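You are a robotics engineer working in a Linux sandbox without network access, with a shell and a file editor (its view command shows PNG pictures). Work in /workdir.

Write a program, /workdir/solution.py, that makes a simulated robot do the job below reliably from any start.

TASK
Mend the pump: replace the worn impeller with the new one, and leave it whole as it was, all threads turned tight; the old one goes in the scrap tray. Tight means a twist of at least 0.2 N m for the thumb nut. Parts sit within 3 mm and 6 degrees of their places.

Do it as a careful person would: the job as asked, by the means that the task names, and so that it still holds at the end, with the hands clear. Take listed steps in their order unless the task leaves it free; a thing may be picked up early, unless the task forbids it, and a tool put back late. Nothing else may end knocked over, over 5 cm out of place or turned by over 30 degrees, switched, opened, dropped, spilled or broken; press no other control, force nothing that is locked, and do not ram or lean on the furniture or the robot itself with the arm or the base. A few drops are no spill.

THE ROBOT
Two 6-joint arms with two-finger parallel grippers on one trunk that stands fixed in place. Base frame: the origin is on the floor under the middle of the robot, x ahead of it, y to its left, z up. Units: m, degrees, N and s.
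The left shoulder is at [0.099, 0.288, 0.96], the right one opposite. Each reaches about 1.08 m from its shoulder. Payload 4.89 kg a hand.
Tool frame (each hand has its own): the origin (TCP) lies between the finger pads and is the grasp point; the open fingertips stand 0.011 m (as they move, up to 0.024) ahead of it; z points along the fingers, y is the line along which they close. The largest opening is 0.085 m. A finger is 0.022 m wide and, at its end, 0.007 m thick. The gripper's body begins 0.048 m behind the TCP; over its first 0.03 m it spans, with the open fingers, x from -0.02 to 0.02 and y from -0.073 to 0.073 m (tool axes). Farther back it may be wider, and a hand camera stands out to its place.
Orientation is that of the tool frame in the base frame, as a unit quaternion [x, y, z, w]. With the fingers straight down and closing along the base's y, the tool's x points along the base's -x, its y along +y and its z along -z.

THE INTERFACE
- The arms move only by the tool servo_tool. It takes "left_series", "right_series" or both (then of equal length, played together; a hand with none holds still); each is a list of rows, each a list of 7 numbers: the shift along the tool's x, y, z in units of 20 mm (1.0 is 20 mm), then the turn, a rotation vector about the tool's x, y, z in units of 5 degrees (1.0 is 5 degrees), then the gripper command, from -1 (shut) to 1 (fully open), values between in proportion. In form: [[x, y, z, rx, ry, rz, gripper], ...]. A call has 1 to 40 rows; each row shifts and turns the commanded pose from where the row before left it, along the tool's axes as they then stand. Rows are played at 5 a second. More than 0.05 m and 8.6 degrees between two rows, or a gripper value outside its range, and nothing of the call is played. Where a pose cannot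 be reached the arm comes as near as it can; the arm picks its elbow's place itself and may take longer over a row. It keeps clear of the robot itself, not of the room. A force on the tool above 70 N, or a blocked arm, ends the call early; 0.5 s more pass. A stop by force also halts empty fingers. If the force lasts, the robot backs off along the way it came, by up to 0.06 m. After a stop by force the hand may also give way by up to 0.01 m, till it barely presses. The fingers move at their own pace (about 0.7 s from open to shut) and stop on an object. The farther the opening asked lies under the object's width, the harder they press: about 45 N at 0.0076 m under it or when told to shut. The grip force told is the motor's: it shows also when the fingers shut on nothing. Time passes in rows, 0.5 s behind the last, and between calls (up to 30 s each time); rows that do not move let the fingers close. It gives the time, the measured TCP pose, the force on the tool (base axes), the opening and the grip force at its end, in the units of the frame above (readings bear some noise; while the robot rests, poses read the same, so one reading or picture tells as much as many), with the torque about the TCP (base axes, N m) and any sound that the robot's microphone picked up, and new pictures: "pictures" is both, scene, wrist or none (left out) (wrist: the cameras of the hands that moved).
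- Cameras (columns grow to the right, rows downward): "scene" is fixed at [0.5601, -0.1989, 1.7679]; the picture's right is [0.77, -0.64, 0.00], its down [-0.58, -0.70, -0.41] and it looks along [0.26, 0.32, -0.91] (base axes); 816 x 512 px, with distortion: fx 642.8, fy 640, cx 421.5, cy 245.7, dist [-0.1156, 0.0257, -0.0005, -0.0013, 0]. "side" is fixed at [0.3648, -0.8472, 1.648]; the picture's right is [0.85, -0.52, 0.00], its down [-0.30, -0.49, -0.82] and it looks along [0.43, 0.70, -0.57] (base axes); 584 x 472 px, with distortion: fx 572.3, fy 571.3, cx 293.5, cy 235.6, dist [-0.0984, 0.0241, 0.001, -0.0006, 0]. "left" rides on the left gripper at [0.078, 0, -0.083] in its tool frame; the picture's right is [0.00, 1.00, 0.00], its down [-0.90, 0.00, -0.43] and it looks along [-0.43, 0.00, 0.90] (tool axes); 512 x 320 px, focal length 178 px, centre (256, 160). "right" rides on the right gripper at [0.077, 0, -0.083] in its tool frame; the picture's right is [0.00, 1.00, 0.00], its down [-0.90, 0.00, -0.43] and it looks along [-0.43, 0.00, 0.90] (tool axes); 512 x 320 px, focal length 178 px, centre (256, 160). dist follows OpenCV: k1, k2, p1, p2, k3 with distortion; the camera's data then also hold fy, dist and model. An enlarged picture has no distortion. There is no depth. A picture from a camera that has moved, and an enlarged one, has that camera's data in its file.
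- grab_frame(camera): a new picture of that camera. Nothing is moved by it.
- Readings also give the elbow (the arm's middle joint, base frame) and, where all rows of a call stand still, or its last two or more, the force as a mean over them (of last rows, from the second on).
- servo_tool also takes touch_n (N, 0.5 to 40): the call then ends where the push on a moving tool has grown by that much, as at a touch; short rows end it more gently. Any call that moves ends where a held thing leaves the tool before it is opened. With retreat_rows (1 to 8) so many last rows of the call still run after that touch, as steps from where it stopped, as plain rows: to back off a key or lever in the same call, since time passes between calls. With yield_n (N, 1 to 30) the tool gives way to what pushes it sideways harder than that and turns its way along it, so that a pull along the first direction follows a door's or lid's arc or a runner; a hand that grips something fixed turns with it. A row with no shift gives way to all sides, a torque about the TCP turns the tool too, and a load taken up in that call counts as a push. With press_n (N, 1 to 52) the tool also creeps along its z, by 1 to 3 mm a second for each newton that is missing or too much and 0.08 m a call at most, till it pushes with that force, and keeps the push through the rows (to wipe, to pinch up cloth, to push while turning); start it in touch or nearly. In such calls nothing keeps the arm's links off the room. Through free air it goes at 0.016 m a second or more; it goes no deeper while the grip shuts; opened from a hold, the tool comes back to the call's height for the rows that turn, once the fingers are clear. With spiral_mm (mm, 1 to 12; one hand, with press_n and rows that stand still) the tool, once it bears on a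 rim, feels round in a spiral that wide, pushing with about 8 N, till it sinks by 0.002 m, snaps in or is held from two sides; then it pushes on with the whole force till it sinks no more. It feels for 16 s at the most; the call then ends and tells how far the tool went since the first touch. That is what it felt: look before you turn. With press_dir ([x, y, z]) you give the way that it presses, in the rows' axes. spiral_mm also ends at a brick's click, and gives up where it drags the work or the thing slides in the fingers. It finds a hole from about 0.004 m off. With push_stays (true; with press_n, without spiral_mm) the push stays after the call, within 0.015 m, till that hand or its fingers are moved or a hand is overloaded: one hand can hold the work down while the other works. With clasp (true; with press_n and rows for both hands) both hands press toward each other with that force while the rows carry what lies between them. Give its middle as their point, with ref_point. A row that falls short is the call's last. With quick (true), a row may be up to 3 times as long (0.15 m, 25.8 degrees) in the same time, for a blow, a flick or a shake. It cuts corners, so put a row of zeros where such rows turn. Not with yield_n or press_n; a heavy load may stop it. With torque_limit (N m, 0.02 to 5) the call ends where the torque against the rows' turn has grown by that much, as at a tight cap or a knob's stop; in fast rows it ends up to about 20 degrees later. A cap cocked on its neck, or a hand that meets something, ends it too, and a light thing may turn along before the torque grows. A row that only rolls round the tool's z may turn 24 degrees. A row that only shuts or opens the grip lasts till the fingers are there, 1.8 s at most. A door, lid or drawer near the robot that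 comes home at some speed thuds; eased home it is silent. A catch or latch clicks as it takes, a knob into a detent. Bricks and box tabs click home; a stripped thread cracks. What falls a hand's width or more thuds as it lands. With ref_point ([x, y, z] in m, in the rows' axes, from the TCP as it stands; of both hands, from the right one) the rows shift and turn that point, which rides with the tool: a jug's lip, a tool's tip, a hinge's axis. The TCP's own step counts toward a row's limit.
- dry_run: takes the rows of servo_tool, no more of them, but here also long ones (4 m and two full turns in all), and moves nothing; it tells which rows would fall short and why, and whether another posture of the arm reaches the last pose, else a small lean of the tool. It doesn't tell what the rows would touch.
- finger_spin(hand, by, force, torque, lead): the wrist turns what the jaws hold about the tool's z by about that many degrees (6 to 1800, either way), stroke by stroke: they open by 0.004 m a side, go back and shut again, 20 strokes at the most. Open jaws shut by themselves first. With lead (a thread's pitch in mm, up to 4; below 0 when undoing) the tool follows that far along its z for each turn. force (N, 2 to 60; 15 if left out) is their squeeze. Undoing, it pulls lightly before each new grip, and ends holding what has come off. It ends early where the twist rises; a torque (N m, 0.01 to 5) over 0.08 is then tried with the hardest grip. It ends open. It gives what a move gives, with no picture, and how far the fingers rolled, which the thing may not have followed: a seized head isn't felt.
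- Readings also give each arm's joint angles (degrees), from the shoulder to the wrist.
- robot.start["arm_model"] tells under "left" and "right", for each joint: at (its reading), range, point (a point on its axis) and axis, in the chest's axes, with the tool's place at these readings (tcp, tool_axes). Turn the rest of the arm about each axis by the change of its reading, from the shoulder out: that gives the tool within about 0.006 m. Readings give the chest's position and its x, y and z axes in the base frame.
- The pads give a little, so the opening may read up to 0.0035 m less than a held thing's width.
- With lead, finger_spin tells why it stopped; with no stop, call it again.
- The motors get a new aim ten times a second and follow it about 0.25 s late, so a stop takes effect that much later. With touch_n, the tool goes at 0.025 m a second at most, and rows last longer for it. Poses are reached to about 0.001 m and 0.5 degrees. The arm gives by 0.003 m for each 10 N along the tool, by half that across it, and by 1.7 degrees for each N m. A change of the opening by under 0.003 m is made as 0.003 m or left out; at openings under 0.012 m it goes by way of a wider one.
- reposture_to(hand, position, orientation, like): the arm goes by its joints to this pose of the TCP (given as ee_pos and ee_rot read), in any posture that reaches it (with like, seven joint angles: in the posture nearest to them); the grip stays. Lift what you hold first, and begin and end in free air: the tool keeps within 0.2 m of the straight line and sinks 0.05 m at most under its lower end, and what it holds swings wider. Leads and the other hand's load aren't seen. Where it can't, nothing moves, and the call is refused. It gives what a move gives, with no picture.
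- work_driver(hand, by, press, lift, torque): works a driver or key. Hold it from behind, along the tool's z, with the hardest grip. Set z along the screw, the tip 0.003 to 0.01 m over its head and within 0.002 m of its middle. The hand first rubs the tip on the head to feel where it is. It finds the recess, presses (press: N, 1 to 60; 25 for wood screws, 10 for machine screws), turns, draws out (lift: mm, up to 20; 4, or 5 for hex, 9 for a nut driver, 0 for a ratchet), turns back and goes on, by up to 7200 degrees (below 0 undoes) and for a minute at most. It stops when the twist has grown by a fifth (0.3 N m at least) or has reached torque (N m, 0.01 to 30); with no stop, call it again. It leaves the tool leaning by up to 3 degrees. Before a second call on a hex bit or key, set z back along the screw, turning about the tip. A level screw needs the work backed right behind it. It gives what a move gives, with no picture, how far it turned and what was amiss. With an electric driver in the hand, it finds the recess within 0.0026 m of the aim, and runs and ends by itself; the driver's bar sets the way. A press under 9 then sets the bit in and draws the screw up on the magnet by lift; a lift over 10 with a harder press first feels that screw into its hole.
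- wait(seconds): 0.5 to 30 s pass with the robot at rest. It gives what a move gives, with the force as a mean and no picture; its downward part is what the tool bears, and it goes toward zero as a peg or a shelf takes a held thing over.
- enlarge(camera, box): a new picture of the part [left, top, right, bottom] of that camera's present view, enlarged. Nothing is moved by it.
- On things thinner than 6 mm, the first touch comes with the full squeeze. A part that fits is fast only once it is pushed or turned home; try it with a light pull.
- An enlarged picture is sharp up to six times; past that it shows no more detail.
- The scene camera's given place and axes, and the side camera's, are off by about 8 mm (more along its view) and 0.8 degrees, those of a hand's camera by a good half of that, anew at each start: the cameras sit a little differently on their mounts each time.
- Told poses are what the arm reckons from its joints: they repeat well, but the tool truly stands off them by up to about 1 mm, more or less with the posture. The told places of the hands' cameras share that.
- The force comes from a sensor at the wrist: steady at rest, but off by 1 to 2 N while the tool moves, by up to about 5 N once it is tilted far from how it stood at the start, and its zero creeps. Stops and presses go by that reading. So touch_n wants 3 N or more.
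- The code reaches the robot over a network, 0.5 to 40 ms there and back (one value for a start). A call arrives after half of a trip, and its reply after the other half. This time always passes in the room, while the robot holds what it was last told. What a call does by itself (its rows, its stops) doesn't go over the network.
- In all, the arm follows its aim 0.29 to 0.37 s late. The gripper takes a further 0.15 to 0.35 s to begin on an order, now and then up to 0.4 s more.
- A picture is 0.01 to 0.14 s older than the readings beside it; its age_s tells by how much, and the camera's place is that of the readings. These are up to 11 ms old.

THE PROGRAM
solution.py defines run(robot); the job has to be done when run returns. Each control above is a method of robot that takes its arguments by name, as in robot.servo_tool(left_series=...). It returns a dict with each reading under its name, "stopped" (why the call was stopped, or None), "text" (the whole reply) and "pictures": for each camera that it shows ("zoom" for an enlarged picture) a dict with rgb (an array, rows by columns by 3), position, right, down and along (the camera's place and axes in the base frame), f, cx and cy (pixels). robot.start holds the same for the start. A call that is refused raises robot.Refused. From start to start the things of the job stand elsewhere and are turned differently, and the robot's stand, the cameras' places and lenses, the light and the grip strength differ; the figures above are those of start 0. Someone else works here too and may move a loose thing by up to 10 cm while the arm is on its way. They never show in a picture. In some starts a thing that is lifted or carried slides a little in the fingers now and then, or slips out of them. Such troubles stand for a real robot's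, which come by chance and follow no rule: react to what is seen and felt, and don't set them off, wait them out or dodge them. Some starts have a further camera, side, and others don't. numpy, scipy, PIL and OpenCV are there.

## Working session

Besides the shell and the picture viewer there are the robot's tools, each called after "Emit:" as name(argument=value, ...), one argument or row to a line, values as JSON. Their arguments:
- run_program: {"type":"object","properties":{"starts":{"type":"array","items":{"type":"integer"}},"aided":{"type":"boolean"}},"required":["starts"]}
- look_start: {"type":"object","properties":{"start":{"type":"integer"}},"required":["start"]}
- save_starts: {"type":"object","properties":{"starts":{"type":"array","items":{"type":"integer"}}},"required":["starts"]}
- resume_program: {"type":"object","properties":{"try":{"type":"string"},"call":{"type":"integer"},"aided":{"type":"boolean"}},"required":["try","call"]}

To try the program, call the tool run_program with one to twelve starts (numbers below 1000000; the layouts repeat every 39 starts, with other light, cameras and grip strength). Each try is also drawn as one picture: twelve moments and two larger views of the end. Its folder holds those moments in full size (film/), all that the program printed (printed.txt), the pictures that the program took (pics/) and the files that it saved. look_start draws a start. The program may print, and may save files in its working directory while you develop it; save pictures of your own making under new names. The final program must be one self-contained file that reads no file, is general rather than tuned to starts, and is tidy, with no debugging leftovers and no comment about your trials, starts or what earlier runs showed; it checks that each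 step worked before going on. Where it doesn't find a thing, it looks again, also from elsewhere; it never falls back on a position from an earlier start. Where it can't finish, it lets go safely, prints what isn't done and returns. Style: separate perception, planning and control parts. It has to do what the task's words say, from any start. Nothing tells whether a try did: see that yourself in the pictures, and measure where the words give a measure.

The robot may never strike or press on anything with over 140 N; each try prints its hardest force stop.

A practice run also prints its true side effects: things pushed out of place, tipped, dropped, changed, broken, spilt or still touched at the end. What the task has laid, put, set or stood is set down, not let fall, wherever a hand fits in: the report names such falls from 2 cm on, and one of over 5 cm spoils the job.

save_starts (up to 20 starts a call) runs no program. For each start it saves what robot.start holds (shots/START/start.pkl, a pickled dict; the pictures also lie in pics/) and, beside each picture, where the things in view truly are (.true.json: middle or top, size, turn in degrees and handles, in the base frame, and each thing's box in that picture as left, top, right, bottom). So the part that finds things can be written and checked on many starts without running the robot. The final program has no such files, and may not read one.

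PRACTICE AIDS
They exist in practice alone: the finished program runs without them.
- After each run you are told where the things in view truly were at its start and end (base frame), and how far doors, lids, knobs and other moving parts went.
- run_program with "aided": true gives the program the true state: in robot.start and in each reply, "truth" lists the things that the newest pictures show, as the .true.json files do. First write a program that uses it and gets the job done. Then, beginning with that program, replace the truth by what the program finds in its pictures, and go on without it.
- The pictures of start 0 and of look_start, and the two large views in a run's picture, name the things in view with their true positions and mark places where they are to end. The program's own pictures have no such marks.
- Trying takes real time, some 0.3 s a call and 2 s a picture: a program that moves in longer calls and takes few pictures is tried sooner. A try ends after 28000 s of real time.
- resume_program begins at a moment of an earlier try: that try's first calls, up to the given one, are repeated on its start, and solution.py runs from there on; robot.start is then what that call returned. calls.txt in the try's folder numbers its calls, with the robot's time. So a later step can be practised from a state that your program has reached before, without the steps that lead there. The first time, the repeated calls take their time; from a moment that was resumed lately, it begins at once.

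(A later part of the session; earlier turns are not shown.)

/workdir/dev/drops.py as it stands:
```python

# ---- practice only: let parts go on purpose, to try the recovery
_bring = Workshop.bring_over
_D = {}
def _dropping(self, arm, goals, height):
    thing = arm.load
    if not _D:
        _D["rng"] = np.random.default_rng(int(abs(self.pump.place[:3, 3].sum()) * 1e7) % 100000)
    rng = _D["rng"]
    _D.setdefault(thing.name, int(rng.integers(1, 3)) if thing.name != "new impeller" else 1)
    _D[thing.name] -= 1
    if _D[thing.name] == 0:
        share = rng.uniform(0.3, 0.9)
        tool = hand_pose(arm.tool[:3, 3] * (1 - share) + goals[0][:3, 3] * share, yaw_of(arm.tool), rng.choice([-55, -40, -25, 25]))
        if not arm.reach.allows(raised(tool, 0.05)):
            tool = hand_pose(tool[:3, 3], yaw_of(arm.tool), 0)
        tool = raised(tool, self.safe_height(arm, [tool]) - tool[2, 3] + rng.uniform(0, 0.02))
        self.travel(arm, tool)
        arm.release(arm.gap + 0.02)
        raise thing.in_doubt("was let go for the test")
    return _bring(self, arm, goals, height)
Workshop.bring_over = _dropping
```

```bash
cd /workdir && cat dev/build.sh && dev/build.sh clean && wc -l solution.py && python3 dev/names.py 2>&1 | tail -20; ls
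```

```text
#!/bin/bash
cd /workdir
cat src/[a-e]_*.py > solution.py
if [ "$1" != clean ]; then cat dev/dbg.py >> solution.py; fi
if [ "$1" = drops ]; then cat dev/drops.py >> solution.py; fi
python3 -c "import ast,sys; ast.parse(open('/workdir/solution.py').read())" && wc -l solution.py
1759 solution.py
1759 solution.py
unused local play in find
unused local cell in find
unused local shape in calibrate
unused local pinch in find_in_fingers
unused local last in lookouts
unused local pump in lookouts
unused local spot in resting_poses
unused local attitude in resting_poses
unused local reach in plan_release
unused local shape in plan_release
unused local hold in plan_release
unused local obstacles in plan_release
unused local position in any_yaw
unused local robot in __init__
unused local height in travel
unused local thing in spot_from_afar
unused local centre in spot_from_afar
unused local words in each
unused local step in each
unused run
data
dev
pics
runs
shots
solution.py
src
start0
```

```bash
cd /workdir && sed -n 1,520p solution.py
```

```text
"""Mend the pump: swap the worn impeller for the new one and screw the pump together again.

The parts of this file: poses, the shapes of the things, perception, planning, control, the job.
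Lengths are in metres and angles in degrees; only the shapes are written down in millimetres.
"""
from contextlib import contextmanager, suppress
from dataclasses import dataclass, field
from functools import cache, partial
from itertools import chain, islice, product

import cv2
import numpy as np
from numpy.lib.stride_tricks import sliding_window_view
from numpy.linalg import inv, norm
from scipy.spatial.transform import Rotation

MM = 0.001


class Setback(Exception):
    """A step went wrong in a way that another attempt may mend."""


class Unfinished(Exception):
    """The job cannot be finished."""


# ======================================================================================
# Poses (4 x 4 matrices)
# ======================================================================================

def pose(position=(0, 0, 0), turn=(0, 0, 0)):
    """The pose with this position and rotation vector."""
    matrix = np.eye(4)
    matrix[:3, :3] = Rotation.from_rotvec(np.radians(turn)).as_matrix()
    matrix[:3, 3] = position
    return matrix


def upright(position=(0, 0, 0), yaw=0.0):
    return pose(position, (0, 0, yaw))


def levelled(matrix, height=None):
    """The upright pose with the same yaw and position, or at another height."""
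    return upright((*matrix[:2, 3], matrix[2, 3] if height is None else height), yaw_of(matrix))


def raised(matrix, height):
    return pose((0, 0, height)) @ matrix


def nudged(matrix, change):
    """The pose shifted by change[:3] and turned about its own origin by change[3:], in outer axes."""
    result = pose(turn=change[3:]) @ matrix
    result[:3, 3] = matrix[:3, 3] + change[:3]
    return result


def apply(matrix, points):
    return np.asarray(points) @ matrix[:3, :3].T + matrix[:3, 3]


def turn_of(matrix):
    return np.degrees(Rotation.from_matrix(matrix[:3, :3]).as_rotvec())


def yaw_of(matrix):
    """The turn about the vertical, judged by the y axis, which a tilted hand keeps level."""
    return np.degrees(np.arctan2(-matrix[0, 1], matrix[1, 1]))


def tilt_of(tool):
    """How far a hand is tilted about its closing line, its tips forward and its camera down."""
    return np.degrees(np.arctan2(-tool[2, 0], -tool[2, 2]))


def lean_of(matrix):
    """The angle between the z axis and straight up."""
    return np.degrees(np.arccos(np.clip(matrix[2, 2], -1, 1)))


def apart(first, second):
    """The level distance between two poses."""
    return norm(first[:2, 3] - second[:2, 3])


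def wrapped(angle, period=360.0):
    return (angle + period / 2) % period - period / 2


# ======================================================================================
# Shapes (origin in the middle of the foot, z up)
# ======================================================================================

def arc(z, radius, centre=(0, 0), span=(0, 360)):
    """Points on a level arc, as rows of x, y, z and heading."""
    count = max(int(np.ptp(span) / 22), int(radius * np.radians(np.ptp(span)) / 2.5))
    angles = span[0] + (np.arange(count) + 0.5) / count * np.ptp(span)
    return np.c_[centre[0] + radius * np.cos(np.radians(angles)),
                 centre[1] + radius * np.sin(np.radians(angles)), np.full(count, z), angles + 90]


def lines(z, *corners, spacing=2.5):
    """Points on level lines from corner to corner, as rows of x, y, z and heading."""
    rows = []
    for start, end in zip(np.array(corners[:-1], float), np.array(corners[1:], float)):
        count = max(3, int(norm(end - start) / spacing))
        heading = np.degrees(np.arctan2(end[1] - start[1], end[0] - start[0]))
        rows += [[*(start + (i + 0.5) / count * (end - start)), z, heading] for i in range(count)]
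    return np.array(rows)


def rectangle(z, half_x, half_y, corner=0.0, spacing=2.5):
    """Points on the straight sides of a level rectangle whose corners may be rounded."""
    x, y = half_x - corner, half_y - corner
    return around(2, lines(z, (half_x, -y), (half_x, y), spacing=spacing),
                  lines(z, (-x, half_y), (x, half_y), spacing=spacing))


def around(count, *edges):
    """These edges repeated evenly round the z axis."""
    edges = np.vstack(edges)
    return np.vstack([np.c_[apply(upright(yaw=yaw), edges[:, :3]), edges[:, 3] + yaw]
                      for yaw in np.arange(count) * 360 / count])


def hidden_by_solids(solids, points, eye):
    """Which points have one of these upright cylinders between them and the eye."""
    start, way = points[:, None], (eye - points)[:, None]
    rise = np.where(abs(way[..., 2]) < 1e-6, 1e-6, way[..., 2])
    ends = (solids[:, 3] + 0.3 * MM - start[..., 2]) / rise, (solids[:, 4] - 0.3 * MM - start[..., 2]) / rise
    enter, leave = np.maximum(np.minimum(*ends), 0), np.maximum(*ends)
    to_axis = solids[:, :2] - start[..., :2]
    nearest = (to_axis * way[..., :2]).sum(-1) / ((way[..., :2] ** 2).sum(-1) + 1e-12)
    nearest = np.minimum(np.maximum(nearest, enter), leave)
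    miss = norm(to_axis - nearest[..., None] * way[..., :2], axis=-1)
    return ((leave > enter) & (miss < solids[:, 2] - 0.4 * MM)).any(1)


class Shape:
    """What is known of a kind of thing: its sharp edges, its bulk and how it is held.

    solids: upright cylinders (x, y, radius, bottom, top) that stand for its bulk.
    period: the turn after which it looks the same; 0 for a round thing.
    pinches: how thick it is where the fingers take it, and the height of their tips; from above, from beneath.
    face, redness: points on its surface and the range of log(red / green) there.
    softness: how far its edges may seem to be off.
    """

    def __init__(self, edges, solids, period, pinches=((0, 0),), face=None, redness=None, softness=0.35):
        edges = np.vstack(edges)
        self.points = edges[:, :3] * MM
        self.headings = edges[:, 3]
        self.tangents = np.c_[np.cos(np.radians(self.headings)), np.sin(np.radians(self.headings)),
                              np.zeros(len(edges))]
        self.solids = np.array(solids, float) * MM
        self.radius = norm(self.points[:, :2], axis=1).max()
        self.height = self.solids[:, 4].max()
        self.middle = np.array([0, 0, self.height / 2])
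        self.period = period
        self.pinches = np.array(pinches) * MM
        self.width = self.pinches[0, 0]
        self.face = None if face is None else face[:, :3] * MM
        self.redness = redness
        self.softness = softness * MM

    def pinch(self, grip):
        """The thickness and tip height for a tool at this pose in the shape's frame."""
        return self.pinches[-1 if grip[2, 2] > 0 else 0]

    def shows(self, points, place, eye):
        """Which of its own points the shape at this pose does not hide from the eye."""
        return ~hidden_by_solids(self.solids, points, apply(inv(place), eye))

    def resting(self, attitude, position):
        """The pose with this attitude, the middle over the position and the lowest point at its height."""
        offset = [*apply(attitude, self.middle)[:2], apply(attitude, self.points)[:, 2].min()]
        return pose(position - offset) @ attitude


def lifted(edges, x=0, y=0, z=0):
    return [edge + [x, y, z, 0] for edge in edges]


def stacked(solids, x=0, y=0, z=0):
    return [np.add(solid, [x, y, 0, z, z]) for solid in solids]


# Where the parts sit in the pump, whose spout points along its -x.
STUD_Y, STUD_TOP = 60, 90.5
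IMPELLER_Z, PLATE_Z, COVER_Z, NUT_Z = 51.8, 62, 71, 76

NUT_EDGES = [arc(17.5, 13.05), arc(17.5, 3.2), arc(6.7, 13.4)]
NUT_SOLIDS = [(0, 0, 13.2, 6.7, 17.5), (0, 0, 7, 0, 6.7)]
COVER_EDGES = [arc(49.8, 17.05), arc(45.9, 21.05), arc(4.5, 40.05),
               around(2, arc(4.9, 10.35, (0, STUD_Y), (-30, 210)),
                      lines(4.9, (8.1, 41), (8.1, 52)), lines(4.9, (-8.1, 41), (-8.1, 52)))]
SPOUT_EDGES = [lines(34.2, (-25, y), (-43, y), spacing=1) for y in (-11.8, 11.8)] + [
    lines(z, (x, -4), (x, 4), spacing=1) for x, z in ((-44.8, 47.5), (-47.5, 47.5), (-52, 45.7))]
COVER_SOLIDS = [(0, 0, 40, 0, 4.5), (0, 0, 21, 4.5, 45.9), (0, 0, 17, 45.9, 49.8),
                (-26, 0, 10.5, 23, 45), (-34, 0, 10.5, 23, 45), (-42, 0, 10.5, 23, 45),
                (0, STUD_Y, 10.3, 0, 4.5), (0, -STUD_Y, 10.3, 0, 4.5)]
IMPELLER_EDGES = [arc(0, 5.2), arc(0, 27), arc(2.7, 27), arc(28, 8.85), rectangle(28, 3.3, 3.3, spacing=1.5),
                  around(4, lines(14, (8.2, 10.2), (18.1, 20.1)), lines(14, (10.2, 8.2), (20.1, 18.1)))]
IMPELLER_SOLIDS = [(0, 0, 27, 0, 2.7), (0, 0, 8.85, 2.7, 28)]
BODY_EDGES = [rectangle(8, 80, 95, spacing=6),
              around(2, arc(10.7, 3.95, (68, 83)), arc(10.7, 3.95, (68, -83))),
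              lines(8, (-50, 5.9), (-61.5, 5.9), (-61.5, 15), (-78.5, 0),
                    (-61.5, -15), (-61.5, -5.9), (-50, -5.9))]
BODY_SOLIDS = ([(0, 0, 40, 8, 67), (52, 0, 14, 8, 67), (70, 0, 12, 45, 67)]
               + [(0, y, radius, 8, top) for y in (-STUD_Y, STUD_Y) for radius, top in ((3, STUD_TOP), (10, 70))]
               + [(x, y, 24, 0, 8) for x in np.linspace(-58, 58, 5) for y in np.linspace(-73, 73, 6)])
IMPELLER_FACE = np.vstack([arc(28, 6.8), arc(0, 15)])

NUT = Shape(NUT_EDGES + [arc(0.4, 7), arc(0, 4.2), arc(6.7, 7.05)], NUT_SOLIDS, 0, [(26.4, 5), (26.4, 16)])
COVER = Shape(COVER_EDGES + SPOUT_EDGES + [around(2, arc(4.9, 3.4, (0, STUD_Y))), arc(0, 39.6), arc(0, 16.7)],
              COVER_SOLIDS, 360, [(42, 28), (80, 15)], np.vstack([arc(4.5, 32), arc(0, 32)]), (-0.15, 0.32))
PLATE = Shape([arc(5, 39), arc(8, 39), arc(24.2, 15.2), arc(24.2, 11.85), arc(0, 33), arc(0, 11.85)],
              [(0, 0, 33, 0, 5), (0, 0, 39, 5, 8), (0, 0, 15.2, 8, 24.2)], 0, [(30.2, 11), (78, 18)],
              np.vstack([arc(8, 27), arc(0, 22)]), (-3, -0.15))
NEW_IMPELLER = Shape(IMPELLER_EDGES, IMPELLER_SOLIDS, 90, [(18.2, 17), (54, 12.5)], IMPELLER_FACE, (-1, 0.32))
WORN_IMPELLER = Shape(IMPELLER_EDGES, IMPELLER_SOLIDS, 90, [(18.2, 17), (54, 12.5)], IMPELLER_FACE, (0.2, 3))
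TRAY_FLOOR, TRAY_INSIDE = 4 * MM, np.array([58, 48]) * MM
TRAY = Shape([rectangle(25, 64.7, 54.7, 10, 4), rectangle(25, 62, 52, 10, 4), rectangle(5, 61, 51, 10, 6)],
             [(x, y, 2.4, 0, 25) for x, y, _, _ in rectangle(0, 63.5, 53.5, spacing=4)], 180,
             face=rectangle(4, 45, 35, spacing=10), redness=(0.55, 3), softness=1.5)
PUMP_BODY = Shape(BODY_EDGES, BODY_SOLIDS, 360)
WHOLE_PUMP = Shape(BODY_EDGES + lifted(COVER_EDGES, z=COVER_Z)
                   + lifted(NUT_EDGES[:2], y=STUD_Y, z=NUT_Z) + lifted(NUT_EDGES[:2], y=-STUD_Y, z=NUT_Z),
                   BODY_SOLIDS + stacked(COVER_SOLIDS, z=COVER_Z)
                   + stacked(NUT_SOLIDS, y=STUD_Y, z=NUT_Z) + stacked(NUT_SOLIDS, y=-STUD_Y, z=NUT_Z), 360)


def finger_tip(gap):
    """How far the finger tips stand ahead of the TCP; the fingers swing on links as they shut."""
    return min(np.sqrt(57.15 ** 2 - (gap / MM / 2 - 4.9) ** 2) - 32, 24.3) * MM


# ======================================================================================
# Perception
# ======================================================================================

# How far a fit may go from its guess in x, y, z and in its turns about them.
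STANDING = np.array([0.02, 0.02, 0.0002, 0.02, 0.02, 10])
UNSURE_HEIGHT = np.array([0.02, 0.02, 0.02, 0.02, 0.02, 10])
UNSURE_VIEW = np.array([0.02, 0.02, 0.02, 0.7, 0.7, 10])
LOOSE = np.array([0.01, 0.01, 0.01, 10, 10, 10])
CENTRED = np.array([2e-5, 2e-5, 0.01, 10, 10, 10])
IN_FINGERS = np.array([0.003, 0.0005, 0.003, 0.3, 4, 5])
MOUNT_PLAY = np.array([0.005, 0.005, 0.007, 0.6, 0.6, 0.6])
FIXED = np.full(6, 1e-6)
GOOD_FIT = 0.5   # the share of a thing's edges that a picture has to bear out


def camera_pose(picture):
    matrix = pose(picture["position"])
    axes = np.array([picture["right"], picture["down"], picture["along"]]).T
    matrix[:3, :3] = Rotation.from_matrix(axes).as_matrix()
    return matrix


def sample(image, pixels):
    pixels = pixels.astype(np.float32)
    return cv2.remap(image, pixels[..., 0], pixels[..., 1], cv2.INTER_LINEAR, borderMode=cv2.BORDER_REPLICATE)


def hidden_by_fingers(gap, points, eye):
    """Which points have the gripper between them and the eye; all in the tool's frame."""
    hidden = np.zeros(len(points), bool)
    for x in np.linspace(-12, 12, 7) * MM:
        share = (x - points[:, 0]) / (eye[0] - points[:, 0] + 1e-9)
        _, y, z = (points + share[:, None] * (eye - points)).T
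        back = finger_tip(gap) + MM - z
        at_finger = (abs(y) > gap / 2 - MM) & (abs(y) < gap / 2 + 10 * MM + 0.7 * back)
        hidden |= (share > 0) & (share < 1) & (back > 0) & (at_finger | (z < -0.04))
    return hidden


class View:
    """A picture with the pose of its camera and, for a hand's camera, of the fingers in front of it."""

    def __init__(self, picture, frame, tool=None, gap=None):
        self.frame, self.tool, self.gap = frame, tool, gap
        self.load = None   # the shape and pose of a thing that the fingers hold
        self.focal = np.array([picture["f"], picture.get("fy", picture["f"])])
        self.centre = np.array([picture["cx"], picture["cy"]]) - 0.5
        self.distortion = picture.get("dist")
        self.image = cv2.GaussianBlur(np.asarray(picture["rgb"], np.float32), (0, 0), 0.8)
        self.size = np.array(self.image.shape[1::-1])
        self.faintest = max(2.5 * np.median(norm(np.diff(self.image, axis=1), axis=2)), 1.0)

    def project(self, points, mount=None):
        """Pixels of these points; mount is a trial change of the camera's pose in its own axes."""
        local = apply(inv(self.frame if mount is None else self.frame @ mount), points)
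        xy = np.clip(local[..., :2] / np.maximum(local[..., 2:], 1e-3), -5, 5)
        if self.distortion is not None:
            k1, k2, p1, p2, k3 = self.distortion
            x, y = xy[..., 0], xy[..., 1]
            r2 = np.minimum(x * x + y * y, 2.0)
            radial = 1 + r2 * (k1 + r2 * (k2 + r2 * k3))
            xy = np.stack([x * radial + 2 * p1 * x * y + p2 * (r2 + 2 * x * x),
                           y * radial + 2 * p2 * x * y + p1 * (r2 + 2 * y * y)], -1)
        return xy * self.focal + self.centre

    def holds(self, pixels):
        return ((pixels > 2) & (pixels < self.size - 3)).all(-1)

    def grain(self, point):
        """The size of a pixel at this point."""
        return norm(point - self.frame[:3, 3]) / self.focal[0]

    def sees(self, points):
        """Which points lie in the picture and are not behind the hand or its load."""
        seen = self.holds(self.project(points))
        eye = self.frame[:3, 3]
        if self.tool is not None:
            seen &= ~hidden_by_fingers(self.gap, apply(inv(self.tool), points), apply(inv(self.tool), eye))
        if self.load is not None:
            shape, place = self.load
            seen &= shape.shows(apply(inv(place), points), place, eye)
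        return seen

    def from_above(self, xs, ys, z, cell):
        """The picture laid onto the level plane at height z (rows along x), and where it is valid."""
        grid = np.stack([*np.meshgrid(xs, ys, indexing="ij"), np.full((len(xs), len(ys)), z)], -1)
        pixels = self.project(grid)
        blur = 0.4 * cell / self.grain(grid.mean((0, 1)))
        image = cv2.GaussianBlur(self.image, (0, 0), blur) if blur > 0.5 else self.image
        return sample(image, pixels), self.sees(grid.reshape(-1, 3)).reshape(grid.shape[:2])


def edge_field(image, valid):
    """Per cell, the doubled direction of the edge as a vector whose length is about 1 on clear edges."""
    logs = np.log(image + 15)
    along_x, along_y = cv2.Sobel(logs, -1, 0, 1) / 8, cv2.Sobel(logs, -1, 1, 0) / 8
    energy = (along_x ** 2 + along_y ** 2).sum(2)
    doubled = np.dstack([(along_y ** 2 - along_x ** 2).sum(2), -2 * (along_x * along_y).sum(2)])
    return (doubled * (valid / (energy + 0.06 ** 2))[..., None]).astype(np.float32)


def candidates(view, shape, guess, reach, swing, count):
    """Upright poses within reach and swing of the guess where the shape's edges match best."""
    cell = max(view.grain(guess[:3, 3]), min(reach / 20, shape.radius / 18), shape.radius / 40, reach / 400)
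    pad, span = int(shape.radius / cell) + 2, int(reach / cell) + 1
    xs, ys = guess[:2, 3, None] + cell * np.arange(-span - pad, span + pad + 1)
    on_top = shape.shows(shape.points, upright(), (0, 0, 10))
    points, headings = shape.points[on_top], shape.headings[on_top]
    levels = np.round(points[:, 2] / (2 * MM)) * 2 * MM
    fields = {z: edge_field(*view.from_above(xs, ys, guess[2, 3] + z, cell)) for z in np.unique(levels)}
    swing = min(swing, shape.period / 2)
    steps = int(np.ceil(np.radians(swing) * shape.radius / (1.4 * cell)))
    yaws = yaw_of(guess) + np.arange(-steps, steps + 1) * swing / max(steps, 1)
    best = np.full((2 * span + 1,) * 2, -np.inf)
    best_yaw = np.zeros_like(best)
    for yaw in yaws:
        cells = np.round(apply(upright(yaw=yaw), points)[:, :2] / cell).astype(int) + pad
        doubled = np.radians(2 * (headings + yaw))
        score = 0
        for z, edges in fields.items():
            kernel = np.zeros((2 * pad + 1, 2 * pad + 1, 2), np.float32)
            np.add.at(kernel, tuple(cells[levels == z].T), np.c_[np.cos(doubled), np.sin(doubled)][levels == z])
            score = score + cv2.matchTemplate(edges, kernel, cv2.TM_CCORR)
        best_yaw[score > best] = yaw
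        best = np.maximum(best, score)
    found = []
    for _ in range(count):
        i, j = np.unravel_index(best.argmax(), best.shape)
        if best[i, j] > 0:
            found.append(upright((xs[i + pad], ys[j + pad], guess[2, 3]), best_yaw[i, j]))
        best[max(i - 4, 0):i + 5, max(j - 4, 0):j + 5] = -np.inf
    return found, cell


@cache
def attitudes(shape, lean):
    """Turns that cover every way in which the shape may lie with this lean."""
    return [upright(yaw=yaw) @ pose(turn=(0, lean, 0)) @ upright(yaw=spin - yaw)
            for spin in range(0, shape.period or 1, 15)
            for yaw in np.linspace(0, 360, int(20 * np.sin(np.radians(lean))) + 1, endpoint=False)]


def tumbled_candidates(view, shape, position, count):
    """For each lean, the poses resting near the position where the edges match best; with their scores."""
    def cast(points):
        return (eye + (points - eye) * (level - eye[2]) / (points[:, 2:] - eye[2]))[:, :2]

    def kernel(place):
        seen = shape.shows(shape.points, place, eye)
        points = cast(apply(place, shape.points[seen]))
        along = cast(apply(place, (shape.points + MM * shape.tangents)[seen])) - points
        doubled = 2 * np.arctan2(along[:, 1], along[:, 0])
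        cells = np.clip(np.round((points - position[:2]) / cell).astype(int) + pad, 0, 2 * pad)
        drawn = np.zeros((2 * pad + 1, 2 * pad + 1, 2), np.float32)
        drawn[tuple(cells.T)] = np.c_[np.cos(doubled), np.sin(doubled)]
        return drawn.ravel() / norm(drawn)

    def best_with(lean):
        places = [shape.resting(attitude, position) for attitude in attitudes(shape, lean)]
        scores = np.array([kernel(place) for place in places]) @ windows.T
        shifts = cell * (np.array(np.divmod(scores.argmax(1), 2 * span + 1)).T - span)
        return [(scores[i].max(), pose((*shifts[i], 0)) @ places[i]) for i in np.argsort(-scores.max(1))[:count]]

    cell, pad, span = shape.radius / 13, 20, 24
    eye, level = view.frame[:3, 3], position[2] + shape.height / 2
    xs, ys = position[:2, None] + cell * np.arange(-span - pad, span + pad + 1)
    edges = edge_field(*view.from_above(xs, ys, level, cell))
    edges = cv2.GaussianBlur(edges, (0, 0), 0.7) - cv2.GaussianBlur(edges, (0, 0), 3)   # shading is no edge
    windows = sliding_window_view(edges, (2 * pad + 1, 2 * pad + 1, 2)).reshape((2 * span + 1) ** 2, -1)
    return [best_with(lean) for lean in range(0, 181, 15)]


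@dataclass
class Match:
    """Edge points of a shape, paired with the edges that a view shows near them."""
    view: View
    points: np.ndarray
    pixels: np.ndarray
    normals: np.ndarray
    weights: np.ndarray
    share: float      # of the visible edge points that are borne out
    evidence: float   # for the pose: the points that are borne out, set against those that are not


def match(view, shape, place, window):
    """Look across each visible edge of the shape, window pixels either way, for an edge in the picture."""
    world = apply(place, shape.points)
    seen = view.sees(world) & shape.shows(shape.points, place, view.frame[:3, 3])
    pixels = view.project(world)
    tangents = view.project(apply(place, shape.points + 1e-5 * shape.tangents)) - pixels
    tangents /= norm(tangents, axis=1, keepdims=True) + 1e-12
    normals = tangents[:, ::-1] * [-1, 1]
    steps = np.arange(-window - 1.5, window + 1.6, 0.5)
    line = pixels[:, None] + steps[:, None] * normals[:, None]
    before, after = sample(view.image, line - tangents[:, None]), sample(view.image, line + tangents[:, None])
    profile = (before + 2 * sample(view.image, line) + after) / 4
    slope = norm(profile[:, 2:] - profile[:, :-2], axis=2)
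    sideways = norm(after - before, axis=2)[:, 2:-2] / 2
    left, peak, right = slope[:, :-2], slope[:, 1:-1], slope[:, 2:]
    offset = steps[2:-2] + 0.25 * (left - right) / np.minimum(left - 2 * peak + right, -1e-6)
    is_edge = (peak > left) & (peak >= right) & (peak > view.faintest) & (sideways < 0.5 * peak)
    strength = peak / (peak + 3 * view.faintest)
    rows = np.arange(len(pixels))
    choice = np.where(is_edge, strength * np.exp(-1.1 * np.minimum(offset / window, 9) ** 2), 0).argmax(1)
    offset, kept = offset[rows, choice], seen & is_edge[rows, choice]
    borne_out = (kept & (abs(offset) < max(1.0, shape.softness / view.grain(place[:3, 3])))).sum()
    return Match(view, shape.points[kept], (pixels + offset[:, None] * normals)[kept], normals[kept],
                 strength[rows, choice][kept], borne_out / max(seen.sum(), 0.3 * len(seen)),
                 borne_out - 0.5 * (seen.sum() - borne_out))


def adjust(matches, guess, play, change, tolerance):
    """Robust least squares for a change of the thing's pose (and, with 12 numbers, of the camera's mount)."""
    def errors(values):
        place = nudged(guess, values[:6])
        mount = pose(values[6:9], values[9:]) if len(values) > 6 else None
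        return np.concatenate([((m.view.project(apply(place, m.points), mount) - m.pixels) * m.normals).sum(1)
                               for m in matches])

    strengths = np.concatenate([m.weights for m in matches])
    units = np.tile([1e-5, 1e-5, 1e-5, 0.01, 0.01, 0.01], len(play) // 6)
    for _ in range(4):
        error = errors(change)
        slopes = np.array([(errors(change + step) - error) / step.sum() for step in np.diag(units)]).T * play
        weights = strengths / (1 + (error / tolerance) ** 2) / (4 * tolerance) ** 2
        normal = slopes.T @ (slopes * weights[:, None]) + np.eye(len(play))
        change = change - play * np.linalg.solve(normal, slopes.T @ (weights * error) + change / play)
    return change


@dataclass
class Fit:
    place: np.ndarray
    share: float
    evidence: float


def fit(views, shape, guess, play, doubt):
    """The pose near the guess, which is off by about doubt, that fits the pictures."""
    change, grain = np.zeros(6), views[0].grain(guess[:3, 3])
    if not shape.period and abs(guess[2, 2]) > 0.9:
        play = np.r_[play[:5], FIXED[5]]
    for window in np.geomspace(max((doubt + 2 * shape.softness) / grain, 2.0), 1.5, 8):
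        matches = [match(view, shape, nudged(guess, change), window) for view in views]
        change = adjust(matches, guess, play, change, max(0.3, window / 4))
    place = nudged(guess, change)
    matches = [match(view, shape, place, max(2.5, shape.softness / grain)) for view in views]
    return Fit(place, np.mean([m.share for m in matches]), sum(m.evidence for m in matches))


def fit_across(views, shape, guess):
    """The pose near a rough guess that fits several views, each of which may be a little off by itself."""
    place = fit(views, shape, guess, LOOSE, 0.2 * shape.radius).place
    fits = [fit([view], shape, place, LOOSE / 5, 2 * MM) for view in views]
    matches = [match(view, shape, each.place, 2) for view, each in zip(views, fits)]
    return Fit(nudged(place, adjust(matches, place, LOOSE, np.zeros(6), 4)),
               np.prod([each.share for each in fits]) ** (1 / len(fits)), sum(each.evidence for each in fits))


def best_of(fits):
    """The pose with the most evidence among the good fits, or None."""
    return max((each for each in fits if each.share > GOOD_FIT), key=lambda each: each.evidence,
               default=Fit(None, 0, 0)).place


def has_colour(view, shape, place):
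    face = [] if shape.face is None else shape.face[shape.shows(shape.face, place, view.frame[:3, 3])]
    if len(face) == 0:
        return True
    colours = sample(view.image, view.project(apply(place, face))[None])[0]
    return shape.redness[0] < np.median(np.log((colours[:, 0] + 8) / (colours[:, 1] + 8))) < shape.redness[1]


def find(view, shape, guess, reach, swing=180, play=STANDING, allowed=lambda place: True, count=5):
    """The pose of the shape within reach of the guess, or None if the view does not show it."""
    starts, cell = candidates(view, shape, guess, reach, swing, count)
    if shape.period == 360 and swing >= 180:
        starts += [start @ upright(yaw=180) for start in starts[:2]]
    fits = [fit([view], shape, start, play, 1.2 * cell) for start in [guess, *starts]]
    return best_of(each for each in fits if allowed(each.place) and has_colour(view, shape, each.place))
```

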